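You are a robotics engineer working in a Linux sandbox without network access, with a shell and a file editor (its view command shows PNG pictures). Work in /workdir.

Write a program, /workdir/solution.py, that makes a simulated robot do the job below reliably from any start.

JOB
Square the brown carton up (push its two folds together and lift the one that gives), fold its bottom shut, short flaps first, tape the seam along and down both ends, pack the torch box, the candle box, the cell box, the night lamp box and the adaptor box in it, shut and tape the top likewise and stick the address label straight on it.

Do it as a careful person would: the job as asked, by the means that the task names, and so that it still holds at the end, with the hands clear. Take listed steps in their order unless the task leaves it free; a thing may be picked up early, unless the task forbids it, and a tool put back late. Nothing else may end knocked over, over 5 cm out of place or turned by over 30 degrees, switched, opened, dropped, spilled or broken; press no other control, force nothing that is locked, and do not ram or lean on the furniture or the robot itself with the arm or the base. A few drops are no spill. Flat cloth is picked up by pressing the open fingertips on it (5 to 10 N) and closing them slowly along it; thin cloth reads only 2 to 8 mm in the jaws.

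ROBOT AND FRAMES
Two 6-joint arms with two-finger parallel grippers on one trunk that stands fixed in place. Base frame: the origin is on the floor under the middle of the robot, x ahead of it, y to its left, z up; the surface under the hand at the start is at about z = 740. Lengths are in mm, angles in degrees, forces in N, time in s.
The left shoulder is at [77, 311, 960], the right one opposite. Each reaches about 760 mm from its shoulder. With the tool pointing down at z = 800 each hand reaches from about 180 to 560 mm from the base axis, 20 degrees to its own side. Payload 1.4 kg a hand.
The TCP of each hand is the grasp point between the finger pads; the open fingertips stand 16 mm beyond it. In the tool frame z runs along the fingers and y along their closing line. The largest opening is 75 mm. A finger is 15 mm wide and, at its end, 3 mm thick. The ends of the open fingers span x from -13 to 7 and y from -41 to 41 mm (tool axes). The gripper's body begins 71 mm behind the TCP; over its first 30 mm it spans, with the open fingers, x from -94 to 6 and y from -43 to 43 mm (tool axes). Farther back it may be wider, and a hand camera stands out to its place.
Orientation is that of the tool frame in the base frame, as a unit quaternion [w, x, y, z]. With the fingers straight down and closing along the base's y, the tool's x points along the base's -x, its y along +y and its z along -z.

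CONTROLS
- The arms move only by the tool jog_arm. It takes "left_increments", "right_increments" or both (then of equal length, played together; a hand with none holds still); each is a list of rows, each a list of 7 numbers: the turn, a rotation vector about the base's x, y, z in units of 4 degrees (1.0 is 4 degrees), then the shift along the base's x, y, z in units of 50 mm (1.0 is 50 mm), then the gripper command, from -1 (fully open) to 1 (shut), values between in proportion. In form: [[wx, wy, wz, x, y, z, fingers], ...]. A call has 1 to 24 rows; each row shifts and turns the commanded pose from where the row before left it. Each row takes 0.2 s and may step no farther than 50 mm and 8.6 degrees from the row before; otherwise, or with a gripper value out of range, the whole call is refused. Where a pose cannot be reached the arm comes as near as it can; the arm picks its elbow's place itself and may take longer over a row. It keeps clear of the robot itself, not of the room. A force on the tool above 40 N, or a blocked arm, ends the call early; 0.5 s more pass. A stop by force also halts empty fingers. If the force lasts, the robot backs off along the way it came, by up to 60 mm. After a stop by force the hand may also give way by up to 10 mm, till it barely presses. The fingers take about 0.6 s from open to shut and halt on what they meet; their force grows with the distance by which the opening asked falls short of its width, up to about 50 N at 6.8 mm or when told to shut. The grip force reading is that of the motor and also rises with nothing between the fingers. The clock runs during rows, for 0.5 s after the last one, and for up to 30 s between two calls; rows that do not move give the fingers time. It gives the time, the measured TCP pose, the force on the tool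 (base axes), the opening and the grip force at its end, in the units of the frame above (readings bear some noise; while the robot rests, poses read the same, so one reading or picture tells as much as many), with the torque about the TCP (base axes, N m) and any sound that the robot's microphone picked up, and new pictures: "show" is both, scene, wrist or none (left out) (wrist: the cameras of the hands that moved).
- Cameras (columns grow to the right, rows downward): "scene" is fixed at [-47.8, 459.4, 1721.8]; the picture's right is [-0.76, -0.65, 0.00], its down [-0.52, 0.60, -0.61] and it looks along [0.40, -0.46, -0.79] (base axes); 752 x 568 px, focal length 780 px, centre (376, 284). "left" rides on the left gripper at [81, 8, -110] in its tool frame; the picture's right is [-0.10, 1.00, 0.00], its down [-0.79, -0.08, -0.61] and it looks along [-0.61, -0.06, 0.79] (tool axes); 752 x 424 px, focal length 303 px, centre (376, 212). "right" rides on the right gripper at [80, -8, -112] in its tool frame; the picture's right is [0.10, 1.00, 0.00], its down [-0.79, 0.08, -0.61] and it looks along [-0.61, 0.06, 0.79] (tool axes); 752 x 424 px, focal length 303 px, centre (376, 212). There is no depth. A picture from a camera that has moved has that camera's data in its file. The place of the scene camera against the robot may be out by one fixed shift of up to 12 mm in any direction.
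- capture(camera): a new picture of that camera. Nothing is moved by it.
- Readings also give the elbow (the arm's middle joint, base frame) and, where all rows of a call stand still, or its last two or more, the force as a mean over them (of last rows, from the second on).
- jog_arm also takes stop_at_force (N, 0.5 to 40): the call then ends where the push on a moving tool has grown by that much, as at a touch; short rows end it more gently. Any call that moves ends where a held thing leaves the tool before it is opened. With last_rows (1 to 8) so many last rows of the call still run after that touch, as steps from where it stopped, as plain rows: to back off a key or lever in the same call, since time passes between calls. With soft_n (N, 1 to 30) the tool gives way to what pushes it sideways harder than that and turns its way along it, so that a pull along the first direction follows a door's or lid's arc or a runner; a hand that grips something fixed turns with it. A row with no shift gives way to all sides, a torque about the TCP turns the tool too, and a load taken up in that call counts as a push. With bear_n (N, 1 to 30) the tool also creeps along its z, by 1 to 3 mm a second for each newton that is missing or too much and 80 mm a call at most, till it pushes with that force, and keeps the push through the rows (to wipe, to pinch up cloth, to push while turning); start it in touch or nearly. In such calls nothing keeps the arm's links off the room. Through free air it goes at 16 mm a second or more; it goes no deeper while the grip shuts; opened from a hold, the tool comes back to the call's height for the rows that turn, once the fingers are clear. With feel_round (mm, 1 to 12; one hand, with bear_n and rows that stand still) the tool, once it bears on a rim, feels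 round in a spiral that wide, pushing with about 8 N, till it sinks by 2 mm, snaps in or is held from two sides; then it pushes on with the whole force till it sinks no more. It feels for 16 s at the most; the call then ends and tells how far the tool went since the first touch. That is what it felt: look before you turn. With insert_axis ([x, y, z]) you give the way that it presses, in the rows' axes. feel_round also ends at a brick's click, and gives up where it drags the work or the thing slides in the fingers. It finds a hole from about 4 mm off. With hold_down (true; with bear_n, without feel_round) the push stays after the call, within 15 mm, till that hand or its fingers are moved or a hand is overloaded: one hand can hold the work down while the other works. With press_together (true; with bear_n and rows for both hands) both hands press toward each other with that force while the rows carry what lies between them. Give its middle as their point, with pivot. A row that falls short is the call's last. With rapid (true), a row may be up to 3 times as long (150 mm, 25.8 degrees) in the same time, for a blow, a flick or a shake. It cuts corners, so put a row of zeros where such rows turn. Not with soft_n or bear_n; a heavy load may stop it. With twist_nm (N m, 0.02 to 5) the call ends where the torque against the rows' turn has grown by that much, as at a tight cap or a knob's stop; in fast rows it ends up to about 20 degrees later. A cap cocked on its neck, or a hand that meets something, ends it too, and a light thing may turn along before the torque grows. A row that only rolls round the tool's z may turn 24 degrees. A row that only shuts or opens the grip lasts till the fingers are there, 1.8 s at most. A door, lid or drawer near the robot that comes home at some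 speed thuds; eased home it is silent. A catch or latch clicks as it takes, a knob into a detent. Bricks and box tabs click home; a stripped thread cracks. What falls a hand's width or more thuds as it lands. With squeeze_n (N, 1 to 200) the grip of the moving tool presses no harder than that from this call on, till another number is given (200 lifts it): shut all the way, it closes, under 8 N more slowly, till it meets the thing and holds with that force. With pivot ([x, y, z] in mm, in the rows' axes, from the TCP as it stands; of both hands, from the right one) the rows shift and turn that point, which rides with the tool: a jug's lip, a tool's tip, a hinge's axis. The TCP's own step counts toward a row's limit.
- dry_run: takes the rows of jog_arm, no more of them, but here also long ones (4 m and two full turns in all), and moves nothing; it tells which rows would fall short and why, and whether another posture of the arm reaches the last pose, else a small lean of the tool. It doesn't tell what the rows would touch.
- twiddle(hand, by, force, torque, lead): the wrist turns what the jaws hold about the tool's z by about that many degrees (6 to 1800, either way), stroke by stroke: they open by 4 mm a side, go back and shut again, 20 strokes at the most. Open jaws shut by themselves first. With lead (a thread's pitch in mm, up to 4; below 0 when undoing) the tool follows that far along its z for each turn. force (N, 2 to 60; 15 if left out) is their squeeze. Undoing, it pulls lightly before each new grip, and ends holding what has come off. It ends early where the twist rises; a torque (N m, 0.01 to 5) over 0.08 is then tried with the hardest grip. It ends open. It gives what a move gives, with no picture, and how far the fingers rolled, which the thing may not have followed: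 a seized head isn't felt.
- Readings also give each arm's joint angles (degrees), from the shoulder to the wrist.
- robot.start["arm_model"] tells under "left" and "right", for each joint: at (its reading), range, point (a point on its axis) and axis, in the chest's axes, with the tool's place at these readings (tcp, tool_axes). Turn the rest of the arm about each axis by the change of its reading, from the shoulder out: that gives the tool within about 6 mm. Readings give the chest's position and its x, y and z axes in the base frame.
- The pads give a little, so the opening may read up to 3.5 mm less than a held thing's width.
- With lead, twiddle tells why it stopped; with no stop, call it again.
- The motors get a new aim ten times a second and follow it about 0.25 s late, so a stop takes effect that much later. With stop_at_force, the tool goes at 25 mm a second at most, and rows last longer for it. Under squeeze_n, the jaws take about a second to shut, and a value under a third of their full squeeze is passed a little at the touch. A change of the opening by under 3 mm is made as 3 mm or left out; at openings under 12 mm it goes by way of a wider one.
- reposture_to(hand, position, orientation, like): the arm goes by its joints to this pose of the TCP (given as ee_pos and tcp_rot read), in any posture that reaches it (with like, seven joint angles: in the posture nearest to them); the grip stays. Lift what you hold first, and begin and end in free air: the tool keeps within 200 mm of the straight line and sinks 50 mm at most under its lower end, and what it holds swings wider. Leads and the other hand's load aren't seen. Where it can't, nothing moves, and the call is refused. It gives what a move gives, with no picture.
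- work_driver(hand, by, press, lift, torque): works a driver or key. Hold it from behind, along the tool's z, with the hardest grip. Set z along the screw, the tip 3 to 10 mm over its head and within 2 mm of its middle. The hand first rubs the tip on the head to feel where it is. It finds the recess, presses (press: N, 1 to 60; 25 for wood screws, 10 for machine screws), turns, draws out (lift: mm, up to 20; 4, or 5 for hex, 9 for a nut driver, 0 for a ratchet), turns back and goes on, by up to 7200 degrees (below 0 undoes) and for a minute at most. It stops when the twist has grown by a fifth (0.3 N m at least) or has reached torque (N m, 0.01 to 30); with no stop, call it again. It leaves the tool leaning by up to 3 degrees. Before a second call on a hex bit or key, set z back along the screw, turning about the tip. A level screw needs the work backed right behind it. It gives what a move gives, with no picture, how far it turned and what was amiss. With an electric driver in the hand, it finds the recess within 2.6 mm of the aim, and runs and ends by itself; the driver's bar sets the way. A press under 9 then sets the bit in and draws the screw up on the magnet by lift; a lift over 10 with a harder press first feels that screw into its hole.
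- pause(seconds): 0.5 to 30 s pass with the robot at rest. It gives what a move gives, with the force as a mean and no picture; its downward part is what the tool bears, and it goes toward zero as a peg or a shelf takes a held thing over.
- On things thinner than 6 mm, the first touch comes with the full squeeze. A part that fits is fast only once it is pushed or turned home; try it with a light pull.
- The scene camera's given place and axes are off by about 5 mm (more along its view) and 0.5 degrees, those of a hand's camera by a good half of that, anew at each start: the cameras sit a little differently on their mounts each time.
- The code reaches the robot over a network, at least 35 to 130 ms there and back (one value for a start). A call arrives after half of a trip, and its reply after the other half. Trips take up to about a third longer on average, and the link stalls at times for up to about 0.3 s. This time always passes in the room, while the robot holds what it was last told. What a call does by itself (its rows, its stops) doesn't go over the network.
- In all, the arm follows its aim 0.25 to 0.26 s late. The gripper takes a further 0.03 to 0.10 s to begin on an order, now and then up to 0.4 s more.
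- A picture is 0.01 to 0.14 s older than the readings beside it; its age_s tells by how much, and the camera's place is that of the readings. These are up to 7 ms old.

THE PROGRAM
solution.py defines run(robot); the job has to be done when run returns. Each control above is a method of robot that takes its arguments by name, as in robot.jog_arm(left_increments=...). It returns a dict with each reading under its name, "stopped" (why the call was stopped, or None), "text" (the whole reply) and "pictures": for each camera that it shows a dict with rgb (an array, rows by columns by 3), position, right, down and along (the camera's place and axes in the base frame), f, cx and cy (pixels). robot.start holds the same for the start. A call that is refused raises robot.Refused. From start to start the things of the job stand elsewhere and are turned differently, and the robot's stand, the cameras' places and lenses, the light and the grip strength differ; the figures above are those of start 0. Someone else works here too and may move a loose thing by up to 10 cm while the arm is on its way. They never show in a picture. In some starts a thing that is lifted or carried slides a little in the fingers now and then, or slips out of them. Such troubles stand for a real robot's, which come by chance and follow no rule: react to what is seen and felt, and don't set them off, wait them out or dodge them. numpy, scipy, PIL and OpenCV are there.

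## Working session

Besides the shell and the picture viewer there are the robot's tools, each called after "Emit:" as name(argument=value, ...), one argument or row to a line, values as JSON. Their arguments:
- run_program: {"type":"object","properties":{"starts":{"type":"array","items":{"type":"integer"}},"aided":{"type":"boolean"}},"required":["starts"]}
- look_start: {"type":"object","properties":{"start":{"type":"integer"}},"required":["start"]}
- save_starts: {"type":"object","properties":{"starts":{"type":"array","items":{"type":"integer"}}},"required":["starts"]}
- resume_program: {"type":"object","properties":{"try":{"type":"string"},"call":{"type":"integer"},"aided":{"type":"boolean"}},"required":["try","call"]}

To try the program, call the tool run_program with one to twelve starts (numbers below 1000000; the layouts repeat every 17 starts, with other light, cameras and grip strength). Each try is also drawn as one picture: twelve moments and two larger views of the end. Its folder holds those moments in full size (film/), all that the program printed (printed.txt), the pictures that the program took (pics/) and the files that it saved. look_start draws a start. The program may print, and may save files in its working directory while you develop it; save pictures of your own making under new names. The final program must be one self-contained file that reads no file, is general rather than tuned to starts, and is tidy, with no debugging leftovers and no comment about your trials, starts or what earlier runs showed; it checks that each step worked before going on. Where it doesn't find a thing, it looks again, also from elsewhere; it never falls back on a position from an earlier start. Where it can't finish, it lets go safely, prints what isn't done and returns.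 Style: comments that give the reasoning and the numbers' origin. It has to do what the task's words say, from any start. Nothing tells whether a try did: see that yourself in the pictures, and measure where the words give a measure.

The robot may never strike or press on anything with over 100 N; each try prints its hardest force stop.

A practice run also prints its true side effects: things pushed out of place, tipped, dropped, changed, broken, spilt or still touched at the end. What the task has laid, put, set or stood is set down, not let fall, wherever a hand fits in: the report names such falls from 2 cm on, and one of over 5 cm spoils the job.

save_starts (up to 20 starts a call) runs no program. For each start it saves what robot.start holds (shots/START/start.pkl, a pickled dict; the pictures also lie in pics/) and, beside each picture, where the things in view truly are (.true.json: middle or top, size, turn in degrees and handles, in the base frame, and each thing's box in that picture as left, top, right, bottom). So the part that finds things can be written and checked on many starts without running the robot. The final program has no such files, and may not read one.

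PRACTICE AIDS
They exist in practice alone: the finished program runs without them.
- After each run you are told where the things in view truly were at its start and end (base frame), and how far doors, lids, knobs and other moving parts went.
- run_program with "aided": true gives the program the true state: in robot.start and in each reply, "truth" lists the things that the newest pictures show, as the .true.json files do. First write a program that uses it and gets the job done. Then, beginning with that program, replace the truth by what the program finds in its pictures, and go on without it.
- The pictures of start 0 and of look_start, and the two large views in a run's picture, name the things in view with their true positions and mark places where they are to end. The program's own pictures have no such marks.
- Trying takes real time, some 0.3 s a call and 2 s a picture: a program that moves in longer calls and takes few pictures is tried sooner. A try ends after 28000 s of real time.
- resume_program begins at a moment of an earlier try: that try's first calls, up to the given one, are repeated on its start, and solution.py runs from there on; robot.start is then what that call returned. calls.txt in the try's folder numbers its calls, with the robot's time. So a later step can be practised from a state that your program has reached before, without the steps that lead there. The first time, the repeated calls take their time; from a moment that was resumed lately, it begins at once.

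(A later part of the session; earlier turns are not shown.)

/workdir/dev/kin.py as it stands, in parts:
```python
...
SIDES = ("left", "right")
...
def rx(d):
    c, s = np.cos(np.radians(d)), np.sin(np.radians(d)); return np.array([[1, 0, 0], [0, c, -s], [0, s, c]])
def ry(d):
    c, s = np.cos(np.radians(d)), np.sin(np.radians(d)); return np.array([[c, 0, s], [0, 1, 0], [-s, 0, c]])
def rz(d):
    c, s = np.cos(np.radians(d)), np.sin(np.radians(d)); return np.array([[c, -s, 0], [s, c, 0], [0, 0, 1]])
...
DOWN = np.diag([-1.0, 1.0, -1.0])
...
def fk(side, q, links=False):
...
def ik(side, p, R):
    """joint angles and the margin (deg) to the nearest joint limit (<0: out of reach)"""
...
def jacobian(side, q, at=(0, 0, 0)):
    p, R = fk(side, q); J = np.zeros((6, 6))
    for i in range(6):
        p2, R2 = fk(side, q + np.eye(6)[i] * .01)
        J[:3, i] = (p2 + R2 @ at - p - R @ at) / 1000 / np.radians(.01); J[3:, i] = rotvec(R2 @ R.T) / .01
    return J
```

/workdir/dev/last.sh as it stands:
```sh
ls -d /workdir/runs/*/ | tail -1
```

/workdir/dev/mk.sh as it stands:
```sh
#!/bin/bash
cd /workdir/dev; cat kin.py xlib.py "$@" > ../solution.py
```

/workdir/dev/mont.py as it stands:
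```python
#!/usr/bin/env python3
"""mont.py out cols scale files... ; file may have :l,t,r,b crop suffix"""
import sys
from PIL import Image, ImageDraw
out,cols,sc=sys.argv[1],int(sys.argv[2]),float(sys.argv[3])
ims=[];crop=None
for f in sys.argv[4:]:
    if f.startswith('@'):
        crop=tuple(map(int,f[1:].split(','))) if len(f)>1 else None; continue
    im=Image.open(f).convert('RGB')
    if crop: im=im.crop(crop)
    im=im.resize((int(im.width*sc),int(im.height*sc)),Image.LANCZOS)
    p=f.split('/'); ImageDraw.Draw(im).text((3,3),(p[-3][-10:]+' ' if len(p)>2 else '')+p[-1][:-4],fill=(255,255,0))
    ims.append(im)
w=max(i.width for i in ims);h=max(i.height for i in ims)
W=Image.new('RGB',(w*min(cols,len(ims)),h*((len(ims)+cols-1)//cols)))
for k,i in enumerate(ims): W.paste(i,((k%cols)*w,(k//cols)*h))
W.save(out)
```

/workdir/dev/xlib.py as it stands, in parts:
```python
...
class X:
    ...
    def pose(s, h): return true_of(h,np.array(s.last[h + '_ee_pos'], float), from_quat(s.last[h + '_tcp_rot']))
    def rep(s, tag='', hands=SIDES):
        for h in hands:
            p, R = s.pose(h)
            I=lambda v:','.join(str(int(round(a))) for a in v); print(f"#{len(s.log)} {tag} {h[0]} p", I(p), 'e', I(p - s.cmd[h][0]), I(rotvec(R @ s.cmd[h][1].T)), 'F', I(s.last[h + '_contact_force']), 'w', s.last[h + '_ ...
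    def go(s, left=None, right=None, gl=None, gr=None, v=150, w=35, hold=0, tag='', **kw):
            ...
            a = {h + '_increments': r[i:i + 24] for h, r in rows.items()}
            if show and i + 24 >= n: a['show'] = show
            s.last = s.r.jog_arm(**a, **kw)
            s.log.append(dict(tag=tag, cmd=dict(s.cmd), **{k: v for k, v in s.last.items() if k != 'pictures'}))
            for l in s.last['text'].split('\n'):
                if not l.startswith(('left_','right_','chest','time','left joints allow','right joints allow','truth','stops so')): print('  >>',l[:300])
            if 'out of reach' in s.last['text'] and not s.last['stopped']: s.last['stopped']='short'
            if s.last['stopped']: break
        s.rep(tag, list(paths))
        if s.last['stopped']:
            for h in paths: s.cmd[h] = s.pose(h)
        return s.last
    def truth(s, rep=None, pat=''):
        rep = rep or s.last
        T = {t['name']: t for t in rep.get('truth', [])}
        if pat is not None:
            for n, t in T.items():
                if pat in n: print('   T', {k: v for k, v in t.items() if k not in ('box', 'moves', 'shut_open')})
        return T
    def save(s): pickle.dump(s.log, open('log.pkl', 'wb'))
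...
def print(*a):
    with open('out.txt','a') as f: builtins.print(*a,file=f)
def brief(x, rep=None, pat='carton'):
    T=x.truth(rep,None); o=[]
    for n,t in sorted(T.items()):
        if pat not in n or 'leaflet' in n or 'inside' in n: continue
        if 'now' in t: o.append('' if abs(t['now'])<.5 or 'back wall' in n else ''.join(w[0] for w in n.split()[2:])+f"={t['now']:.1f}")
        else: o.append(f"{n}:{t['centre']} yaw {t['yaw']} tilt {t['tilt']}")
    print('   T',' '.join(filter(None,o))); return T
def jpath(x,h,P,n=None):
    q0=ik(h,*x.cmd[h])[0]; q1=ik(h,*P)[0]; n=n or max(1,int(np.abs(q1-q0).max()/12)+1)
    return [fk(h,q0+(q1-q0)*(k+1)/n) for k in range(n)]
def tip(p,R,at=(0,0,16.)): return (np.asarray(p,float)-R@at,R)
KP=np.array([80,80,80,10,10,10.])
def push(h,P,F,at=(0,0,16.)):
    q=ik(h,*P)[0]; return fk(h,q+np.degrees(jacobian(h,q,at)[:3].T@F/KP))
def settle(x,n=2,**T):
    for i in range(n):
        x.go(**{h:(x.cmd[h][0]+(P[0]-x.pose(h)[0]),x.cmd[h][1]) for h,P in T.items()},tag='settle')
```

```bash
cd $(sh /workdir/dev/last.sh); cat out.txt
```

```text
   T brown carton:[321.0, -77.0, 742.0] yaw -100.0 tilt 0
===== 25 25 8
#2  l p 346,47,756 e 3,-1,7 0,-1,0 F 0,0,1 w 0.0 
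#2  r p 274,-354,764 e 1,-2,1 -1,0,0 F 1,1,1 w 0.0 
#3 8 l p 338,12,767 e -3,5,0 1,0,0 F -1,1,1 w 0.0 
#3 8 r p 271,-314,773 e 2,-3,-1 -1,-1,0 F 0,0,1 w 0.0 
   T brown carton:[323.0, -70.0, 742.0] yaw -101.0 tilt 0 lw=2.0 rw=2.0
#4 20 l p 332,-36,795 e -2,3,-3 1,0,0 F -4,2,1 w 0.0 
#4 20 r p 263,-272,796 e 1,-3,-1 -1,-1,0 F -1,0,0 w 0.0 
   T brown carton:[323.0, -70.0, 742.0] yaw -101.0 tilt 0 lw=2.0 rw=2.0
#5 32 l p 317,-75,829 e -1,3,-5 1,0,1 F 5,-1,-2 w 0.0 
#5 32 r p 258,-239,828 e 0,-4,0 -1,-1,0 F -1,-2,0 w 0.0 
   T brown carton:[323.0, -70.0, 742.0] yaw -101.0 tilt 0 lw=2.0 rw=2.0
#6  l p 343,31,760 e 1,-11,10 -2,0,0 F 1,-2,3 w 0.0 
#6  r p 275,-339,763 e 1,2,0 0,0,0 F 2,0,1 w 0.0 
#7  l p 343,85,831 e -7,-2,-4 0,1,0 F -1,0,-2 w 0.0 
#7  r p 267,-366,833 e -2,4,-1 1,0,0 F 0,1,-2 w 0.0 
   T brown carton:[324.0, -70.0, 742.0] yaw -101.0 tilt 0 lw=2.0 rw=2.0
===== 12 12 2
#8  l p 349,49,758 e 2,-2,8 -1,-1,0 F -2,1,2 w 0.0 
#8  r p 274,-342,760 e 2,-1,3 0,-1,0 F 0,-1,2 w 0.0 
#9 8 l p 347,39,759 e 1,36,-6 7,0,1 F -2,10,3 w 0.0 
#9 8 r p 274,-329,760 e 0,-29,-5 -7,0,1 F -2,-7,1 w 0.0 
   T brown carton:[322.0, -77.0, 742.0] yaw -101.0 tilt 0 lw=2.0 rw=2.0
#10 20 l p 347,35,760 e 7,90,-35 20,-1,3 F 1,20,0 w 0.0 
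#10 20 r p 275,-327,760 e 2,-68,-22 -19,-1,2 F -3,-19,0 w 0.0 
   T brown carton:[322.0, -77.0, 742.0] yaw -101.0 tilt 0 lw=2.0 rw=2.0
  >> stopped in row 9 (right hand): the arm was blocked (hand on something outside); the commanded pose is now the measured one
#11 32 l p 343,47,757 e 19,151,-77 37,-4,7 F 0,1,0 w 0.0 stopped in row 9 (right hand): the arm was blocked (hand on something outside); the commanded pose is now the measured one
#11 32 r p 276,-341,758 e 4,-119,-48 -36,-2,6 F 1,0,0 w 0.0 stopped in row 9 (right hand): the arm was blocked (hand on something outside); the commanded pose is now the measured one
   T brown carton:[322.0, -77.0, 742.0] yaw -100.0 tilt 0 lw=2.0 rw=2.0
#12  l p 352,42,758 e 6,-3,6 -2,-1,1 F 0,2,3 w 0.0 
#12  r p 277,-328,759 e 4,2,1 1,-1,-1 F 0,-3,3 w 0.0 
#13  l p 356,76,832 e 1,-14,-4 -4,1,2 F 1,-1,-2 w 0.0 
#13  r p 267,-343,834 e -1,15,-2 4,0,-2 F 1,1,-2 w 0.0 
   T brown carton:[321.0, -71.0, 742.0] yaw -103.0 tilt 0 lw=2.0 rw=2.0
===== 50 50 7
  >> right hand out of reach, approached as far as the arm can: row 6 (row 6: the arm would meet the robot's body; short by 5.0 mm and 5.0 degrees)
#14  l p 357,41,809 e 7,-17,65 -4,0,2 F 1,0,2 w 0.0 short
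#14  r p 261,-331,807 e 3,17,50 0,1,0 F -1,1,2 w 0.0 short
  >> right hand out of reach, approached as far as the arm can: row 1 (row 1: the arm would meet the robot's body; short by 5.0 mm and 1.0 degrees)
#15 8 l p 353,41,799 e 12,8,39 1,0,3 F -1,1,2 w 0.0 short
#15 8 r p 260,-331,807 e 4,-16,33 -7,-1,2 F -1,1,1 w 0.0 short
   T brown carton:[321.0, -71.0, 742.0] yaw -103.0 tilt 0 lw=2.0 rw=2.0
  >> right hand out of reach, approached as far as the arm can: row 1 (row 1: the arm would meet the robot's body; short by 7.0 mm and 3.0 degrees)
#16 20 l p 352,37,796 e 25,30,13 7,-2,6 F 0,1,0 w 0.0 short
#16 20 r p 260,-331,807 e 6,-46,6 -17,-5,6 F 0,2,0 w 0.0 short
   T brown carton:[321.0, -71.0, 742.0] yaw -103.0 tilt 0 lw=2.0 rw=2.0
#17 32 l p 309,-15,808 e -1,-1,2 -1,0,0 F -3,1,2 w 0.0 
#17 32 r p 260,-268,829 e 4,-4,-1 -1,-1,0 F 0,1,2 w 0.0 
   T brown carton:[321.0, -71.0, 742.0] yaw -103.0 tilt 0 lw=2.0 rw=2.0
  >> right hand out of reach, approached as far as the arm can: row 1 (row 1: the arm would meet the robot's body; short by 8.0 mm and 2.0 degrees)
#18  l p 312,-10,801 e -37,-62,55 -17,6,-9 F -1,0,1 w 0.0 short
#18  r p 257,-270,826 e -2,69,69 25,10,-10 F 0,2,3 w 0.0 short
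#19  l p 354,99,821 e -6,3,-9 1,2,1 F 0,0,-1 w 0.0 
#19  r p 251,-361,826 e -2,5,-5 1,1,-1 F -1,2,0 w 0.0 
   T brown carton:[321.0, -71.0, 742.0] yaw -103.0 tilt 0 lw=2.0 rw=2.0
===== 0 0 2
#20  l p 352,47,754 e 4,1,4 0,-1,1 F -1,1,4 w 0.0 
#20  r p 261,-336,757 e 1,0,-1 0,0,0 F 0,-1,4 w 0.0 
#21 8 l p 349,37,755 e 3,44,-6 8,0,1 F 0,10,3 w 0.0 
#21 8 r p 264,-325,756 e -8,-27,-4 -7,2,0 F -1,-10,5 w 0.0 
   T brown carton:[320.0, -75.0, 742.0] yaw -103.0 tilt 0 lw=2.0 rw=2.0
#22 20 l p 349,34,755 e 11,108,-31 22,-1,3 F 3,21,1 w 0.0 
#22 20 r p 266,-323,757 e -18,-68,-15 -19,4,1 F -6,-18,3 w 0.0 
   T brown carton:[320.0, -75.0, 742.0] yaw -103.0 tilt 0 lw=2.0 rw=2.0
  >> stopped in row 10 (right hand): the arm was blocked (hand on something outside); the commanded pose is now the measured one
#23 32 l p 343,45,756 e 23,179,-69 42,-5,5 F -1,1,1 w 0.0 stopped in row 10 (right hand): the arm was blocked (hand on something outside); the commanded pose is now the measured one
#23 32 r p 261,-339,757 e -31,-123,-34 -37,6,3 F 0,0,-1 w 0.0 stopped in row 10 (right hand): the arm was blocked (hand on something outside); the commanded pose is now the measured one
   T brown carton:[319.0, -76.0, 742.0] yaw -103.0 tilt 0 lw=2.0 rw=2.0
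#24  l p 352,39,754 e 5,-1,2 -2,0,2 F -3,5,2 w 0.0 
#24  r p 265,-325,757 e 2,1,-1 1,-1,-1 F 1,-4,1 w 0.0 
#25  l p 361,73,828 e 4,-12,-8 -5,1,3 F -1,0,-1 w 0.0 
#25  r p 259,-336,833 e 3,18,-3 5,-1,-2 F 1,0,-2 w 0.0 
   T brown carton:[324.0, -72.0, 742.0] yaw -104.0 tilt 0 lw=2.0 rw=2.0
```

```bash
cd /workdir/dev; python3 - <<'EOF'
s=open('xlib.py').read()
s=s.replace("""            for h in paths: s.cmd[h] = s.pose(h)
""","""            s.sync(list(paths))
""")
s=s.replace("    def truth(s,","""    def sync(s, hands=SIDES):
        st=s.last['stopped']
        s.last=s.r.jog_arm(**{h+'_increments':[[0,0,0,0,0,0,s.grip[h]]]*4 for h in hands}); s.log.append(dict(tag='sync'))
        for h in hands:
            q=ik(h,*s.pose(h))[0]; s.cmd[h]=fk(h,q-np.degrees(jacobian(h,q).T@np.r_[s.last[h+'_contact_force'],s.last[h+'_moment']]/KP))
        s.last['stopped']=st
    def truth(s,""")
s=s.replace("        s.rep(tag, list(paths))\n","        if tag or s.last['stopped']: s.rep(tag, list(paths))\n").replace("s.last['stopped'] or '')","'STOP' if s.last['stopped'] else '')").replace(",tag='settle'","")
open('xlib.py','w').write(s)
EOF
cat > e3.py <<'EOF'
def run(robot):
    x = X(robot)
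    T=brief(x)
    for al,ar,zr in ((35,32,3),(35,32,5),(35,32,7),(25,25,6.5)):
        print('=====',al,ar,zr)
        c=np.array(T['brown carton']['centre']); c[2]=740; A=rz(T['brown carton']['yaw']+90)
        W=lambda a,b,z: c+A@[a,b,z]
        RL=A@rx(-al)@DOWN; RR=A@rx(ar)@DOWN
        x.go(left=[tip(W(0,122,50),RL),tip(W(0,122,-10),RL)],right=[tip(W(0,-274,50),RR),tip(W(0,-274,-12),RR)],gl=0,gr=0,v=100)
        z0={h:(x.pose(h)[0]+x.pose(h)[1][:,2]*16)[2]-740 for h in SIDES};print(z0)
        zr+=z0['right']-1.6
        PL=tip(W(0,113,-10),RL);PR=tip(W(0,-268,zr),RR)
        x.go(left=PL,right=PR,v=30);settle(x,3,right=PR);print('dz',x.pose('right')[0][2]-PR[0][2])
        PR=(x.cmd['right'][0]+A@[0,8,-1],RR);x.go(right=PR,v=20)
        for F in (24,):
            x.go(left=push('left',PL,A@[0,-F,0]),right=push('right',PR,A@[0,F,0]),v=25,show='scene',tag=str(F)); T2=brief(x)
            if any(t.get('now',0)>4 and 't wall' in n for n,t in T2.items()): return
        x.go(left=PL,right=PR,v=80)
        x.go(left=tip(W(0,160,80),RL),right=tip(W(0,-290,80),RR),show='scene'); T=brief(x)
    c=np.array(T['brown carton']['centre']); c[2]=740; A=rz(T['brown carton']['yaw']+90)
    RL=A@ry(-20)@rz(-90)@DOWN
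    x.go(left=[tip(W(-60,-10,80),RL),tip(W(-135,-10,30),RL),tip(W(-135,-10,5),RL)],tag='a')
    settle(x,left=tip(W(-135,-10,7),RL))
    x.go(left=(x.cmd['left'][0]+A@[18,0,0],RL),v=20,tag='b',show='both'); brief(x)
    x.go(left=(x.cmd['left'][0]+A@[0,0,-25],RL),v=30,tag='c',show='both'); brief(x)
    RR=A@rx(35)@DOWN
    x.go(right=[tip(W(-20,-274,50),RR),tip(W(-20,-274,-4),RR),tip(W(-20,-252,-4),RR)],v=50,tag='d')
    for z in (15,30,45):
        x.go(right=tip(W(-20,-252+z*z/300,z),RR),v=30,tag='e',show='scene'); brief(x)
EOF
./mk.sh e3.py
```

```text
(no output)
```

Emit:
run_program(
  starts=[6],
  aided=true,
)

```text
start 6: the program ran to its end; ended at 93 s after 53 calls; force stops 0; side effects: none; picture: runs/008_start6/film.png
truly, at the start (base frame, mm): brown carton middle [321.0, -77.0, 742.0], turned -100.0 degrees; torch box middle [348.0, 267.0, 759.0], turned 23.0 degrees; brown carton inside top [277.0, -70.0, 818.0], turned -100.0 degrees; candle box middle [276.0, 131.0, 755.0], turned 118.0 degrees; cell box middle [535.0, 255.0, 752.0], turned 121.0 degrees; night lamp box middle [479.0, 121.0, 760.0], turned 17.0 degrees; adaptor box middle [550.0, -137.0, 760.0], turned 76.0 degrees; address label middle [560.0, -283.0, 815.0], turned -107.0 degrees; leaking battery middle [325.0, 430.0, 771.0], turned -90.0 degrees; lantern hood middle [405.0, 580.0, 874.0], turned -90.0 degrees; lantern globe middle [405.0, 580.0, 834.0], turned -90.0 degrees; reflector middle [405.0, 580.0, 820.0], turned -90.0 degrees; lamp unit middle [405.0, 580.0, 821.0], turned -90.0 degrees; screw collar middle [405.0, 580.0, 797.0], turned -90.0 degrees; lantern base middle [405.0, 580.0, 766.0], turned -90.0 degrees; scrap tray middle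 [475.0, 415.0, 755.0], turned -93.0 degrees
truly, at the end (base frame, mm): torch box middle [348.0, 267.0, 759.0], turned 23.0 degrees; brown carton inside top [266.0, -145.0, 818.0], turned -101.0 degrees; candle box middle [276.0, 131.0, 755.0], turned 118.0 degrees; cell box middle [535.0, 255.0, 752.0], turned 121.0 degrees; night lamp box middle [479.0, 121.0, 760.0], turned 17.0 degrees; adaptor box middle [550.0, -137.0, 760.0], turned 76.0 degrees; address label middle [560.0, -283.0, 815.0], turned -107.0 degrees; brown carton front bottom flap middle [223.0, -136.0, 742.0], turned to 0.2 degrees (shut 90.0, open 0.0); brown carton left bottom flap middle [233.0, -103.0, 748.0], turned to 0.1 degrees (shut 90.0, open 0.0); brown carton right wall middle [276.0, -335.0, 744.0], turned to 2.0 degrees (shut 90.0, open 0.0); brown carton left wall middle [317.0, -118.0, 748.0], turned to 2.0 degrees (shut 90.0, open 0.0); brown carton right bottom flap middle [192.0, -319.0, 744.0], turned to 0.1 degrees (shut 90.0, open 0.0); brown carton back wall middle [282.0, -300.0, 751.0], turned to 178.0 degrees (shut 90.0, open 0.0); brown carton back bottom flap middle [195.0, -284.0, 751.0], turned to 0.1 degrees (shut 90.0, open 0.0); brown carton back top flap middle [370.0, -317.0, 751.0], turned to 0.1 degrees (shut 90.0, open 0.0); brown carton front top flap middle [397.0, -169.0, 742.0], turned to 0.0 degrees (shut 90.0, open 0.0)
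truly, parts that move: brown carton left wall turns from 90 (shut) to 0 (open) degrees: 2 at the start, 2 to 2 on the way, 2 at the end; brown carton right wall turns from 90 (shut) to 0 (open) degrees: 2 at the start, 2 to 2 on the way, 2 at the end; brown carton left top flap turns from 90 (shut) to 0 (open) degrees: 0 at the start, 0 to 0.1 on the way, 0.1 at the end; brown carton left bottom flap turns from 90 (shut) to 0 (open) degrees: 0 at the start, 0 to 0.1 on the way, 0.1 at the end; brown carton right bottom flap turns from 90 (shut) to 0 (open) degrees: -0 at the start, -0 to 0.2 on the way, 0.1 at the end; brown carton right top flap turns from 90 (shut) to 0 (open) degrees: -0 at the start, -0.1 to -0 on the way, -0.1 at the end; brown carton back wall turns from 90 (shut) to 0 (open) degrees: 178 at the start, 178 to 178 on the way, 178 at the end; brown carton front top flap turns from 90 (shut) to 0 (open) degrees: 0 at the start, 0 to 0 on the way, 0 at the end
```

```bash
cd $(sh /workdir/dev/last.sh); cat out.txt
```

```text
   T brown carton:[321.0, -77.0, 742.0] yaw -100.0 tilt 0
===== 35 32 3
  >> right hand out of reach, approached as far as the arm can: row 2 (row 2: the arm would meet the robot's body; short by 14.0 mm and 0.0 degrees)
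#2  l p 348,53,763 e 4,1,20 0,-1,0 F 0,0,2 w 0.0 STOP
#2  r p 273,-356,772 e 1,-1,31 -1,0,0 F 1,0,4 w 0.0 STOP
{'left': np.float64(9.87352366620405), 'right': np.float64(18.751024584257948)}
dz -0.1437763390119926
#9 24 l p 326,-33,796 e 1,0,-3 0,0,0 F 1,1,0 w 0.0 
#9 24 r p 265,-263,820 e -7,0,0 0,1,1 F 0,-1,1 w 0.0 
   T brown carton:[311.0, -109.0, 742.0] yaw -98.0 tilt 0 lw=2.0 rw=2.0
   T brown carton:[311.0, -109.0, 742.0] yaw -98.0 tilt 0 lw=2.0 rw=2.0
===== 35 32 5
{'left': np.float64(-1.7404414487316444), 'right': np.float64(2.892454437851711)}
dz 1.3371918091834232
#18 24 l p 331,2,754 e 12,71,-54 18,1,8 F 1,26,6 w 0.0 
#18 24 r p 276,-368,760 e 9,-80,-52 -22,-7,9 F -3,-25,-1 w 0.0 
   T brown carton:[316.0, -117.0, 742.0] yaw -99.0 tilt 0 lw=2.0 rw=2.0
   T brown carton:[315.0, -117.0, 742.0] yaw -99.0 tilt 0 lw=2.0 rw=2.0
===== 35 32 7
{'left': np.float64(-1.5003113978167448), 'right': np.float64(3.0268315403668566)}
dz 0.37257070864768593
#27 24 l p 336,-5,754 e 14,73,-54 18,1,8 F 2,26,6 w 0.0 
#27 24 r p 274,-375,762 e 7,-80,-51 -22,-7,8 F -3,-23,4 w 0.0 
   T brown carton:[315.0, -124.0, 742.0] yaw -99.0 tilt 0 lw=2.0 rw=2.0
   T brown carton:[314.0, -123.0, 742.0] yaw -100.0 tilt 0 lw=2.0 rw=2.0
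===== 25 25 6.5
  >> right hand out of reach, approached as far as the arm can: row 6 (row 6: the arm would meet the robot's body; short by 4.0 mm and 0.0 degrees)
#30  l p 338,0,760 e 2,-4,15 -2,0,0 F -3,1,2 w 0.0 STOP
#30  r p 256,-397,762 e -9,3,20 1,2,0 F 0,-1,1 w 0.0 STOP
{'left': np.float64(5.405450858161657), 'right': np.float64(7.973312163311903)}
dz 1.7787969848988041
#38 24 l p 323,-104,810 e 0,3,-4 1,0,0 F -3,2,0 w 0.0 
#38 24 r p 252,-290,817 e -5,3,0 0,1,1 F 1,-1,0 w 0.0 
   T brown carton:[308.0, -158.0, 742.0] yaw -100.0 tilt 0 lw=2.0 rw=2.0
   T brown carton:[308.0, -158.0, 742.0] yaw -100.0 tilt 0 lw=2.0 rw=2.0
  >> left hand out of reach, approached as far as the arm can: row 16 (row 16: the arm would meet the robot's body; short by 21.0 mm and 0.0 degrees)
#41 a l p 223,-153,816 e 55,-10,56 0,1,0 F 1,-1,0 w 0.0 STOP
  >> left hand out of reach, approached as far as the arm can: row 1 (row 1: the arm would meet the robot's body; short by 27.0 mm and 0.0 degrees)
#43  l p 223,-153,816 e 57,-20,59 -2,-1,0 F 0,-2,0 w 0.0 STOP
  >> left hand out of reach, approached as far as the arm can: row 1 (row 1: the arm would meet the robot's body; short by 27.0 mm and 0.0 degrees)
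#45  l p 223,-153,816 e 59,-15,58 -1,-1,0 F 1,-2,-1 w 0.0 STOP
#47 b l p 239,-152,814 e -5,-12,1 -3,0,0 F 0,-1,0 w 0.0 
   T lw=2.0 rw=2.0
  >> left hand out of reach, approached as far as the arm can: row 5 (row 5: the arm would meet the robot's body; short by 4.0 mm and 0.0 degrees)
#48 c l p 240,-154,804 e -4,-13,17 -4,-1,0 F -1,-2,1 w 0.0 STOP
   T lw=2.0 rw=2.0
#50 d r p 235,-407,760 e -8,5,10 2,2,0 F -2,-4,7 w 0.0 
#51 e r p 237,-407,770 e -6,4,2 1,1,0 F 0,-1,0 w 0.0 
   T lw=2.0 rw=2.0
#52 e r p 239,-405,781 e -5,4,-2 1,1,0 F 1,-2,-1 w 0.0 
   T lw=2.0 rw=2.0
#53 e r p 238,-402,796 e -6,4,-2 1,1,0 F 1,-2,-2 w 0.0 
   T lw=2.0 rw=2.0
```

```bash
cd /workdir/dev
cat > off5.py <<'EOF'
OFF={'left':np.array([0.36,-0.79,1.17,-1.57,1.11,0.12]),'right':np.array([-0.09,1.81,-2.14,1.5,0.31,0.03])}
EOF
cat > e5.py <<'EOF'
def run(robot):
    x = X(robot)
    T=brief(x)
    c=np.array(T['brown carton']['centre']); c[2]=740; A=rz(T['brown carton']['yaw']+90)
    W=lambda a,b,z: c+A@[a,b,z]
    RL=A@ry(-20)@rz(-90)@DOWN
    RR=A@rx(35)@DOWN
    x.go(right=tip(W(-30,-274,50),RR),gr=0,gl=0)
    x.go(left=[tip(W(-60,-10,100),RL),tip(W(-137,-10,30),RL),tip(W(-137,-10,5),RL)],tag='a')
    settle(x,left=tip(W(-137,-10,7),RL))
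    x.go(left=(x.cmd['left'][0]+A@[20,0,0],RL),v=20,tag='b',show='both'); brief(x)
    x.go(left=(x.cmd['left'][0]+A@[0,0,-25],RL),v=30,tag='c',show='both'); brief(x)
    x.go(right=[tip(W(-30,-274,-4),RR),tip(W(-30,-248,-4),RR)],v=50,tag='d')
    for z in (15,30,45,60):
        x.go(right=tip(W(-30,-248+z*z/300,z),RR),left=x.cmd['left'],v=30,tag='e',show='both'); brief(x)
EOF
./mk.sh off5.py e5.py
```

```text
(no output)
```

Emit:
run_program(
  starts=[5],
  aided=true,
)

```text
start 5: the program ran to its end; ended at 19 s after 11 calls; force stops 0; side effects: parcel right is still touched; parcel back is still touched; parcel front bottom is still touched; picture: runs/009_start5/film.png
truly, at the start (base frame, mm): brown carton middle [410.0, 35.0, 742.0], turned -90.0 degrees; torch box middle [402.0, 399.0, 759.0], turned -8.0 degrees; brown carton inside top [365.0, 35.0, 818.0], turned -90.0 degrees; candle box middle [284.0, 288.0, 755.0], turned 93.0 degrees; cell box middle [648.0, 256.0, 752.0], turned -21.0 degrees; night lamp box middle [490.0, 240.0, 760.0], turned -4.0 degrees; adaptor box middle [606.0, 55.0, 760.0], turned -100.0 degrees; address label middle [630.0, -210.0, 815.0], turned -90.0 degrees; brown carton back bottom flap middle [321.0, -115.0, 751.0], turned to 0.0 degrees (shut 90.0, open 0.0); brown carton front bottom flap middle [321.0, 35.0, 742.0], turned to 0.0 degrees (shut 90.0, open 0.0); brown carton left bottom flap middle [325.0, 70.0, 748.0], turned to 0.0 degrees (shut 90.0, open 0.0); brown carton back wall middle [410.0, -115.0, 751.0], turned to 178.0 degrees (shut 90.0, open 0.0); brown carton left wall middle [410.0, 70.0, 748.0], turned to 2.0 degrees (shut 90.0, open 0.0); brown carton back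 top flap middle [499.0, -115.0, 751.0], turned to 0.0 degrees (shut 90.0, open 0.0); brown carton front top flap middle [499.0, 35.0, 742.0], turned to 0.0 degrees (shut 90.0, open 0.0); brown carton left top flap middle [495.0, 70.0, 748.0], turned to 0.0 degrees (shut 90.0, open 0.0)
truly, at the end (base frame, mm): brown carton middle [414.0, 36.0, 745.0], turned -90.0 degrees; torch box middle [402.0, 399.0, 759.0], turned -8.0 degrees; brown carton inside top [367.0, 35.0, 820.0], turned -90.0 degrees; candle box middle [284.0, 288.0, 755.0], turned 93.0 degrees; cell box middle [648.0, 256.0, 752.0], turned -21.0 degrees; night lamp box middle [490.0, 240.0, 760.0], turned -4.0 degrees; adaptor box middle [606.0, 55.0, 760.0], turned -100.0 degrees; address label middle [630.0, -210.0, 815.0], turned -90.0 degrees; brown carton front bottom flap middle [325.0, 35.0, 743.0], turned to 0.0 degrees (shut 90.0, open 0.0); brown carton left bottom flap middle [328.0, 74.0, 770.0], turned to 0.0 degrees (shut 90.0, open 0.0); brown carton right wall middle [414.0, -146.0, 768.0], turned to 17.9 degrees (shut 90.0, open 0.0); brown carton right bottom flap middle [330.0, -147.0, 766.0], turned to -0.0 degrees (shut 90.0, open 0.0); brown carton back wall middle [413.0, -107.0, 795.0], turned to 162.1 degrees (shut 90.0, open 0.0); brown carton back bottom flap middle [325.0, -108.0, 793.0], turned to 0.0 degrees (shut 90.0, open 0.0); brown carton left wall middle [413.0, 75.0, 772.0], turned to 17.9 degrees (shut 90.0, open 0.0); red tape gun middle [439.0, -351.0, 769.0], turned 1.0 degrees
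truly, parts that move: brown carton back bottom flap turns from 90 (shut) to 0 (open) degrees: 0 at the start, 0 to 0 on the way, 0 at the end; brown carton front bottom flap turns from 90 (shut) to 0 (open) degrees: 0 at the start, 0 to 0 on the way, 0 at the end; brown carton left bottom flap turns from 90 (shut) to 0 (open) degrees: 0 at the start, 0 to 0 on the way, 0 at the end; brown carton back wall turns from 90 (shut) to 0 (open) degrees: 178 at the start, 162.1 to 178 on the way, 162.1 at the end; brown carton left wall turns from 90 (shut) to 0 (open) degrees: 2 at the start, 2 to 17.9 on the way, 17.9 at the end; brown carton back top flap turns from 90 (shut) to 0 (open) degrees: 0 at the start, 0 to 0 on the way, 0 at the end; brown carton front top flap turns from 90 (shut) to 0 (open) degrees: 0 at the start, 0 to 0 on the way, 0 at the end; brown carton left top flap turns from 90 (shut) to 0 (open) degrees: 0 at the start, 0 to 0 on the way, 0 at the end
```

```bash
cd $(sh /workdir/dev/last.sh); cat out.txt; cd pics; /workdir/dev/mont.py /tmp/a.png 2 0.8 $(ls *left.png | sed -n '3p;$p') $(ls *right.png | tail -1) $(ls *scene.png | tail -1)
```

```text
   T brown carton:[410.0, 35.0, 742.0] yaw -90.0 tilt 0 lw=2.0
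#2 a l p 270,23,764 e 2,-2,4 0,0,0 F -1,1,1 w 0.0 
#5 b l p 284,27,761 e -2,-1,2 0,0,0 F -2,3,2 w 0.0 
   T brown carton:[410.0, 35.0, 742.0] yaw -90.0 tilt 0 lw=2.0
#6 c l p 285,26,758 e -1,-2,25 1,-2,0 F -7,3,16 w 0.0 
   T brown carton:[413.0, 34.0, 742.0] yaw -90.0 tilt 0 lw=2.0
#7 d r p 384,-234,756 e 4,-12,7 -1,-1,-1 F 1,-9,6 w 0.0 
#8 e l p 286,27,758 e 0,-1,25 1,-2,0 F -6,2,15 w 0.0 
#8 e r p 384,-234,761 e 4,-12,-7 -2,-1,0 F 3,-4,-2 w 0.0 
   T brown carton:[413.0, 35.0, 742.0] yaw -90.0 tilt 0 lw=3.3 rw=3.3
#9 e l p 286,27,758 e 0,-1,25 1,-2,0 F -7,4,16 w 0.0 
#9 e r p 385,-232,774 e 5,-13,-9 -3,-2,0 F 2,-3,-2 w 0.0 
   T brown carton:[413.0, 35.0, 742.0] yaw -90.0 tilt 0 lw=8.1 rw=8.1
#10 e l p 286,27,758 e 0,-1,25 1,-2,0 F -6,3,15 w 0.0 
#10 e r p 385,-229,788 e 5,-14,-10 -3,-2,0 F 2,-4,-3 w 0.0 
   T brown carton:[414.0, 36.0, 743.0] yaw -90.0 tilt 1 lw=13.3 rw=13.3
#11 e l p 286,27,758 e 0,-1,25 1,-2,0 F -7,3,15 w 0.0 
#11 e r p 384,-226,802 e 4,-15,-11 -3,-2,0 F 1,-3,-3 w 0.0 
   T brown carton:[414.0, 36.0, 745.0] yaw -90.0 tilt 1 lw=17.9 rw=17.9
```

View /tmp/a.png

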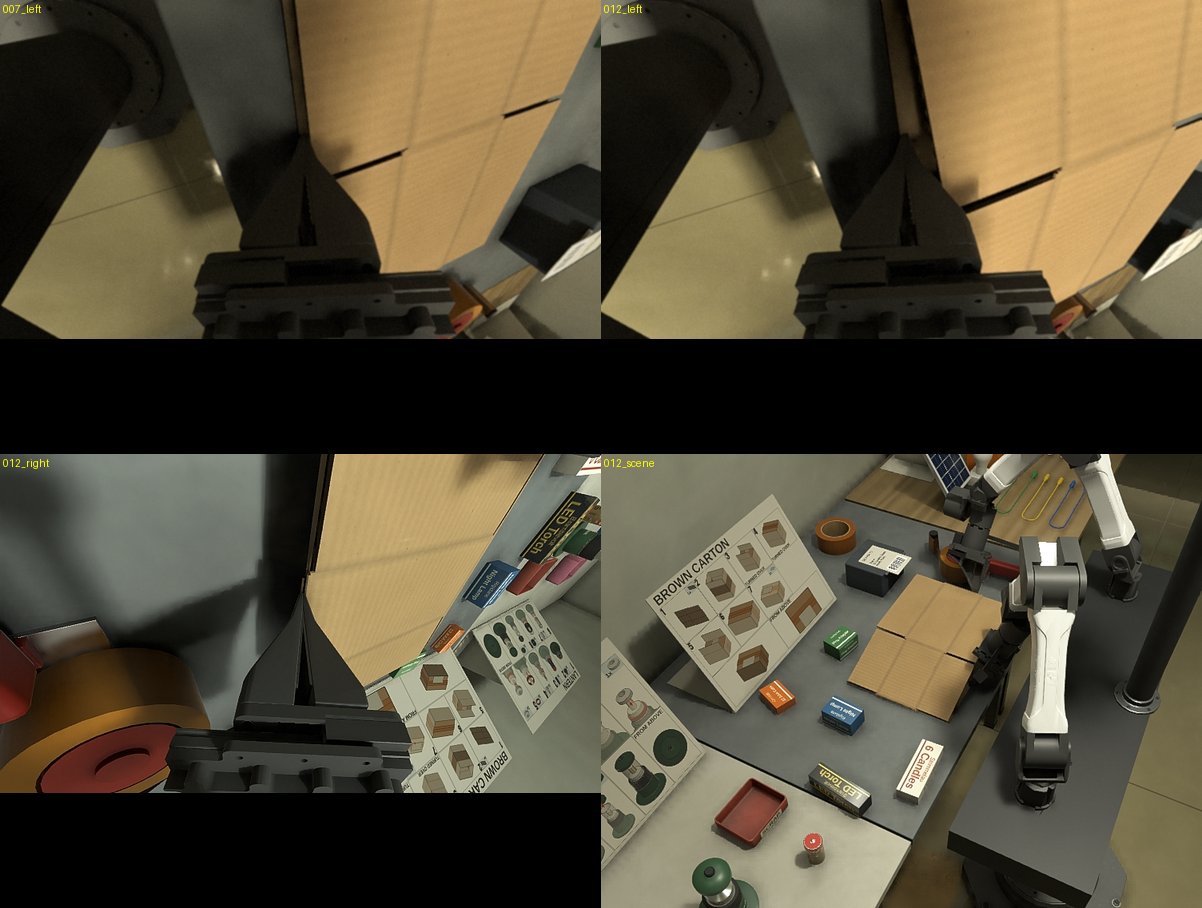

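```bash
cd /workdir/dev
cat > e6.py <<'EOF'
def run(robot):
    x = X(robot); x.sync()
    c=np.array([414,35,740.]); A=rz(0)
    W=lambda a,b,z: c+A@[a,b,z]
    RR=A@rx(35)@DOWN
    arc=lambda t,r,a=0:W(a,-110-r*np.cos(np.radians(t)),r*np.sin(np.radians(t)))
    x.go(right=tip(arc(35,138,-30),RR),v=30,tag='35',show='scene'); brief(x)
    x.go(right=[tip(arc(20,150,-30),RR),tip(arc(0,152,-30),RR),tip(arc(1,168,0),RR)],v=50,show='scene'); brief(x)
    RL=A@rx(-35)@DOWN
    x.go(left=[(x.cmd['left'][0]+[-15,0,50],x.cmd['left'][1]),(x.cmd['left'][0]+[0,0,150],x.cmd['left'][1]),tip(W(0,122,100),RL),tip(W(0,122,-8),RL),tip(W(0,105,-10),RL)],show='scene'); T=brief(x)
    x.go(right=tip(arc(0,138),RR),v=30,tag='0',show='scene'); brief(x)
    for t in (20,40,60,80,100):
        x.go(right=[tip(arc(t-10,130),RR),tip(arc(t,130),RR)],left=x.cmd['left'],v=50,tag=str(t),show='scene'); brief(x)
    x.go(right=[tip(arc(t,145),RR) for t in (80,60,40,20)],v=80,show='scene'); brief(x)
EOF
./mk.sh off5.py e6.py
```

```text
(no output)
```

Emit:
resume_program(
  try="009_start5",
  call=11,
  aided=true,
)

```text
start 5: the program ran to its end; ended at 46 s after 12 calls; force stops 0; side effects: parcel is still touched; parcel right is still touched; parcel lamp is still touched; picture: runs/010_start5/film.png
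truly, at the start (base frame, mm): brown carton middle [410.0, 35.0, 742.0], turned -90.0 degrees; torch box middle [402.0, 399.0, 759.0], turned -8.0 degrees; brown carton inside top [365.0, 35.0, 818.0], turned -90.0 degrees; candle box middle [284.0, 288.0, 755.0], turned 93.0 degrees; cell box middle [648.0, 256.0, 752.0], turned -21.0 degrees; night lamp box middle [490.0, 240.0, 760.0], turned -4.0 degrees; adaptor box middle [606.0, 55.0, 760.0], turned -100.0 degrees; address label middle [630.0, -210.0, 815.0], turned -90.0 degrees; brown carton back bottom flap middle [321.0, -115.0, 751.0], turned to 0.0 degrees (shut 90.0, open 0.0); brown carton front bottom flap middle [321.0, 35.0, 742.0], turned to 0.0 degrees (shut 90.0, open 0.0); brown carton left bottom flap middle [325.0, 70.0, 748.0], turned to 0.0 degrees (shut 90.0, open 0.0); brown carton back wall middle [410.0, -115.0, 751.0], turned to 178.0 degrees (shut 90.0, open 0.0); brown carton left wall middle [410.0, 70.0, 748.0], turned to 2.0 degrees (shut 90.0, open 0.0); brown carton back top flap middle [499.0, -115.0, 751.0], turned to 0.0 degrees (shut 90.0, open 0.0); brown carton front top flap middle [499.0, 35.0, 742.0], turned to 0.0 degrees (shut 90.0, open 0.0); brown carton left top flap middle [495.0, 70.0, 748.0], turned to 0.0 degrees (shut 90.0, open 0.0)
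truly, at the end (base frame, mm): brown carton middle [418.0, 41.0, 742.0], turned -90.0 degrees; torch box middle [402.0, 399.0, 759.0], turned -8.0 degrees; brown carton inside top [374.0, 41.0, 818.0], turned -90.0 degrees; candle box middle [284.0, 288.0, 755.0], turned 93.0 degrees; cell box middle [648.0, 256.0, 752.0], turned -21.0 degrees; night lamp box middle [490.0, 233.0, 760.0], turned -4.0 degrees; adaptor box middle [606.0, 55.0, 760.0], turned -100.0 degrees; address label middle [630.0, -210.0, 815.0], turned -90.0 degrees; brown carton left wall middle [419.0, 83.0, 774.0], turned to 22.3 degrees (shut 90.0, open 0.0); brown carton right wall middle [418.0, -139.0, 770.0], turned to 22.3 degrees (shut 90.0, open 0.0); brown carton left top flap middle [503.0, 83.0, 774.0], turned to 0.0 degrees (shut 90.0, open 0.0); brown carton left bottom flap middle [334.0, 83.0, 774.0], turned to 0.0 degrees (shut 90.0, open 0.0); brown carton right bottom flap middle [333.0, -139.0, 770.0], turned to 0.0 degrees (shut 90.0, open 0.0); brown carton back wall middle [418.0, -97.0, 803.0], turned to 157.7 degrees (shut 90.0, open 0.0); red tape gun middle [441.0, -352.0, 769.0], turned -1.0 degrees; brown carton back bottom flap middle [330.0, -97.0, 803.0], turned to 0.0 degrees (shut 90.0, open 0.0)
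truly, parts that move: brown carton back bottom flap turns from 90 (shut) to 0 (open) degrees: 0 at the start, 0 to 0 on the way, 0 at the end; brown carton front bottom flap turns from 90 (shut) to 0 (open) degrees: 0 at the start, 0 to 1 on the way, -0 at the end; brown carton left bottom flap turns from 90 (shut) to 0 (open) degrees: 0 at the start, 0 to 0 on the way, 0 at the end; brown carton back wall turns from 90 (shut) to 0 (open) degrees: 178 at the start, 112.3 to 178 on the way, 157.7 at the end; brown carton left wall turns from 90 (shut) to 0 (open) degrees: 2 at the start, 2 to 67.7 on the way, 22.3 at the end; brown carton back top flap turns from 90 (shut) to 0 (open) degrees: 0 at the start, 0 to 0 on the way, 0 at the end; brown carton front top flap turns from 90 (shut) to 0 (open) degrees: 0 at the start, 0 to 0 on the way, 0 at the end; brown carton left top flap turns from 90 (shut) to 0 (open) degrees: 0 at the start, 0 to 0 on the way, 0 at the end
```

```bash
cd $(sh /workdir/dev/last.sh); cat out.txt
```

```text
#2 35 r p 389,-215,821 e 5,-18,-11 -4,-2,0 F 0,-5,-2 w 0.0 
   T brown carton:[415.0, 37.0, 743.0] yaw -89.0 tilt 1 fbf=1.0 lw=26.4 rw=26.4
   T brown carton:[415.0, 37.0, 742.0] yaw -89.0 tilt 0 lw=5.1 rw=5.1
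   T brown carton:[415.0, 37.0, 742.0] yaw -89.0 tilt 0 lw=5.1 rw=5.1
#6 0 r p 418,-225,755 e 4,-3,2 -1,-1,0 F 1,-1,0 w 0.0 
   T brown carton:[416.0, 42.0, 742.0] yaw -89.0 tilt 0 lw=5.0 rw=5.0
#7 20 l p 418,167,755 e 4,18,12 -2,0,-1 F 0,4,7 w 0.0 
#7 20 r p 414,-216,789 e 0,-10,-8 -2,-1,0 F 0,-2,-2 w 0.0 
   T brown carton:[415.0, 48.0, 747.0] yaw -90.0 tilt 3 lw=10.6 rw=10.6
#8 40 l p 418,167,755 e 4,18,12 -2,0,-2 F -2,5,8 w 0.0 
#8 40 r p 415,-204,826 e 1,-20,-11 -5,0,0 F -1,-6,-2 w 0.0 
   T brown carton:[415.0, 48.0, 749.0] yaw -90.0 tilt 4 lw=22.2 rw=22.2
#9 60 l p 418,167,755 e 4,18,12 -2,0,-2 F -3,4,8 w 0.0 
#9 60 r p 415,-167,855 e 1,-17,-11 -5,0,0 F 0,-4,-1 w 0.0 
   T brown carton:[417.0, 47.0, 742.0] yaw -91.0 tilt 0 lw=49.6 rw=49.6
#10 80 l p 418,166,755 e 4,17,12 -2,0,-2 F -4,4,8 w 0.0 
#10 80 r p 415,-119,874 e 1,-12,-8 -4,0,0 F 1,-3,-1 w 0.0 
   T brown carton:[417.0, 45.0, 746.0] yaw -91.0 tilt 1 lw=67.7 rw=67.7
#11 100 l p 419,165,755 e 5,16,12 -2,0,-2 F -2,3,6 w 0.0 
#11 100 r p 417,-79,881 e 3,-17,0 -4,-1,0 F -4,-4,1 w 0.0 
   T brown carton:[418.0, 48.0, 775.0] yaw -90.0 tilt 17 lw=62.6 rw=62.6
   T brown carton:[418.0, 41.0, 742.0] yaw -90.0 tilt 0 lw=22.3 rw=22.3
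```

```bash
cd /workdir/dev
cat >> xlib.py <<'EOF'
ROLLER=np.array([234,-39,0.])
def gunpose(roller,az,phi,gp,gR):
    G=rz(az)@ry(phi)@rx(90); return np.asarray(roller,float)+G@(gp-ROLLER),G@gR
EOF
cat > e7.py <<'EOF'
def run(robot):
    x = X(robot)
    H=np.array([346,-372,769.]);G=rz(2);gR=ry(-25)@DOWN;gp=np.array([20,0,-2.])
    RL=rz(-60)@ry(-25)@DOWN
    x.go(right=jpath(x,'right',(H+G@gp+[0,0,90],G@gR)),left=tip([400,-10,800],RL))
    x.go(right=(H+G@gp,G@gR),left=tip([400,-10,725],RL),v=80);settle(x,right=(H+G@gp,G@gR))
    x.go(gr=0,hold=5,tag='grip')
    p,R=x.pose('right');gp=G.T@(p-H);gp[1]=0
    x.go(right=(H+G@gp+[0,0,170],G@gR))
    az=12;d=rz(az)[:,0];r0=np.array([520,-130,752+12.])
    P=lambda s,z,phi:gunpose(r0-d*s+[0,0,z],az,phi,gp,gR)
    x.go(right=jpath(x,'right',P(0,50,55)),tag='up',show='scene');brief(x,pat='gun')
    def st(tag,*a):
        x.go(right=P(*a),left=x.cmd['left'],v=40,w=15,hold=3,show='both');x.rep(tag,['right']);p,R=x.pose('right');print('    roller',p+R@gR.T@(ROLLER-gp),x.last['right_moment'])
    st('hover',0,30,55);st('press',0,-25,55);st('pull',50,-25,55);st('pull',100,-25,55);st('lift',130,50,55);st('down',150,-20,55)
    st('tilt',150,-20,80);st('tilt',150,-20,100);st('tilt',150,-20,120);st('off',170,70,110)
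    x.truth(pat='tape');x.save()
EOF
./mk.sh off5.py e7.py; python3 - <<'EOF'
exec(open('../solution.py').read())
gR=ry(-25)@DOWN;gp=np.array([20,0,-2.]);az=12;d=rz(az)[:,0];r0=np.array([520,-130,752+12.])
for s,z,phi in((0,50,55),(0,-25,55),(150,-20,55),(150,-20,80),(150,-20,100),(150,-20,120),(170,70,110)):
    P=gunpose(r0-d*s+[0,0,z],az,phi,gp,gR);builtins.print(P[0],*ik('right',*P))
EOF
```

```text
[ 430.8 -146.9 1011.7] [-2.4 29.  93.3 56.1 20.3 54. ] 18.262723429558534
[ 430.8 -146.9  936.7] [ -2.4  36.2 100.7  41.6  20.3  54. ] 18.262723429558534
[ 284.  -178.1  941.7] [-11.1  16.3 132.2  52.3  21.7  30. ] 19.746274070365416
[ 374.1 -159.   961.5] [ -4.3  31.2 102.7  69.9  27.1  52.7] 18.109178942704148
[ 446.8 -143.5  948. ] [-1.1 52.5 70.1 91.1 30.  63.5] -3.0524361898941663
[ 510.6 -130.   909.8] [  0.9  87.1  13.8 125.4  32.   71.6] -37.417641156449164
[ 460.7 -140.6 1021.8] [ -0.5  57.2  45.8 117.4  31.4  67. ] -29.413325177530822
```

```bash
cd /workdir/dev; sed -i "s/st('tilt',150,-20,80);st('tilt',150,-20,100);st('tilt',150,-20,120);st('off',170,70,110)/st('tilt',190,-20,80);st('tilt',200,-20,100);az=-10;st('tilt',200,-20,120);st('off',215,70,110)/" e7.py; ./mk.sh off5.py e7.py; python3 - <<'EOF'
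exec(open('../solution.py').read())
gR=ry(-25)@DOWN;gp=np.array([20,0,-2.]);az=12;d=rz(az)[:,0];r0=np.array([520,-130,752+12.])
for s,z,phi,az in((190,-20,80,12),(200,-20,100,12),(200,-20,120,-10),(215,70,110,-10),(200,-20,120,12),(200,-20,120,25)):
    P=gunpose(r0-d*s+[0,0,z],az,phi,gp,gR);builtins.print(P[0],*ik('right',*P))
EOF
```

```text
[ 335.  -167.3  961.5] [ -6.4  25.2 112.8  69.5  28.   48.6] 18.54492819848693
[ 397.9 -153.9  948. ] [-2.8 42.6 88.8 84.7 31.  60.7] 3.3203038618711105
[ 463.4 -194.1  909.8] [-9.3 48.1 88.1 72.5 24.6 91.5] 15.547160639766034
[ 418.2 -191.8 1021.8] [-10.1  24.8  97.4  78.   25.   89.8] 10.041321217426415
[ 461.7 -140.4  909.8] [ -0.4  68.   52.5 107.1  32.8  70. ] -19.053691287339333
[ 451.1 -110.3  909.8] [  5.1  87.8  13.8 132.6  38.7  61.9] -44.560457944143224
```

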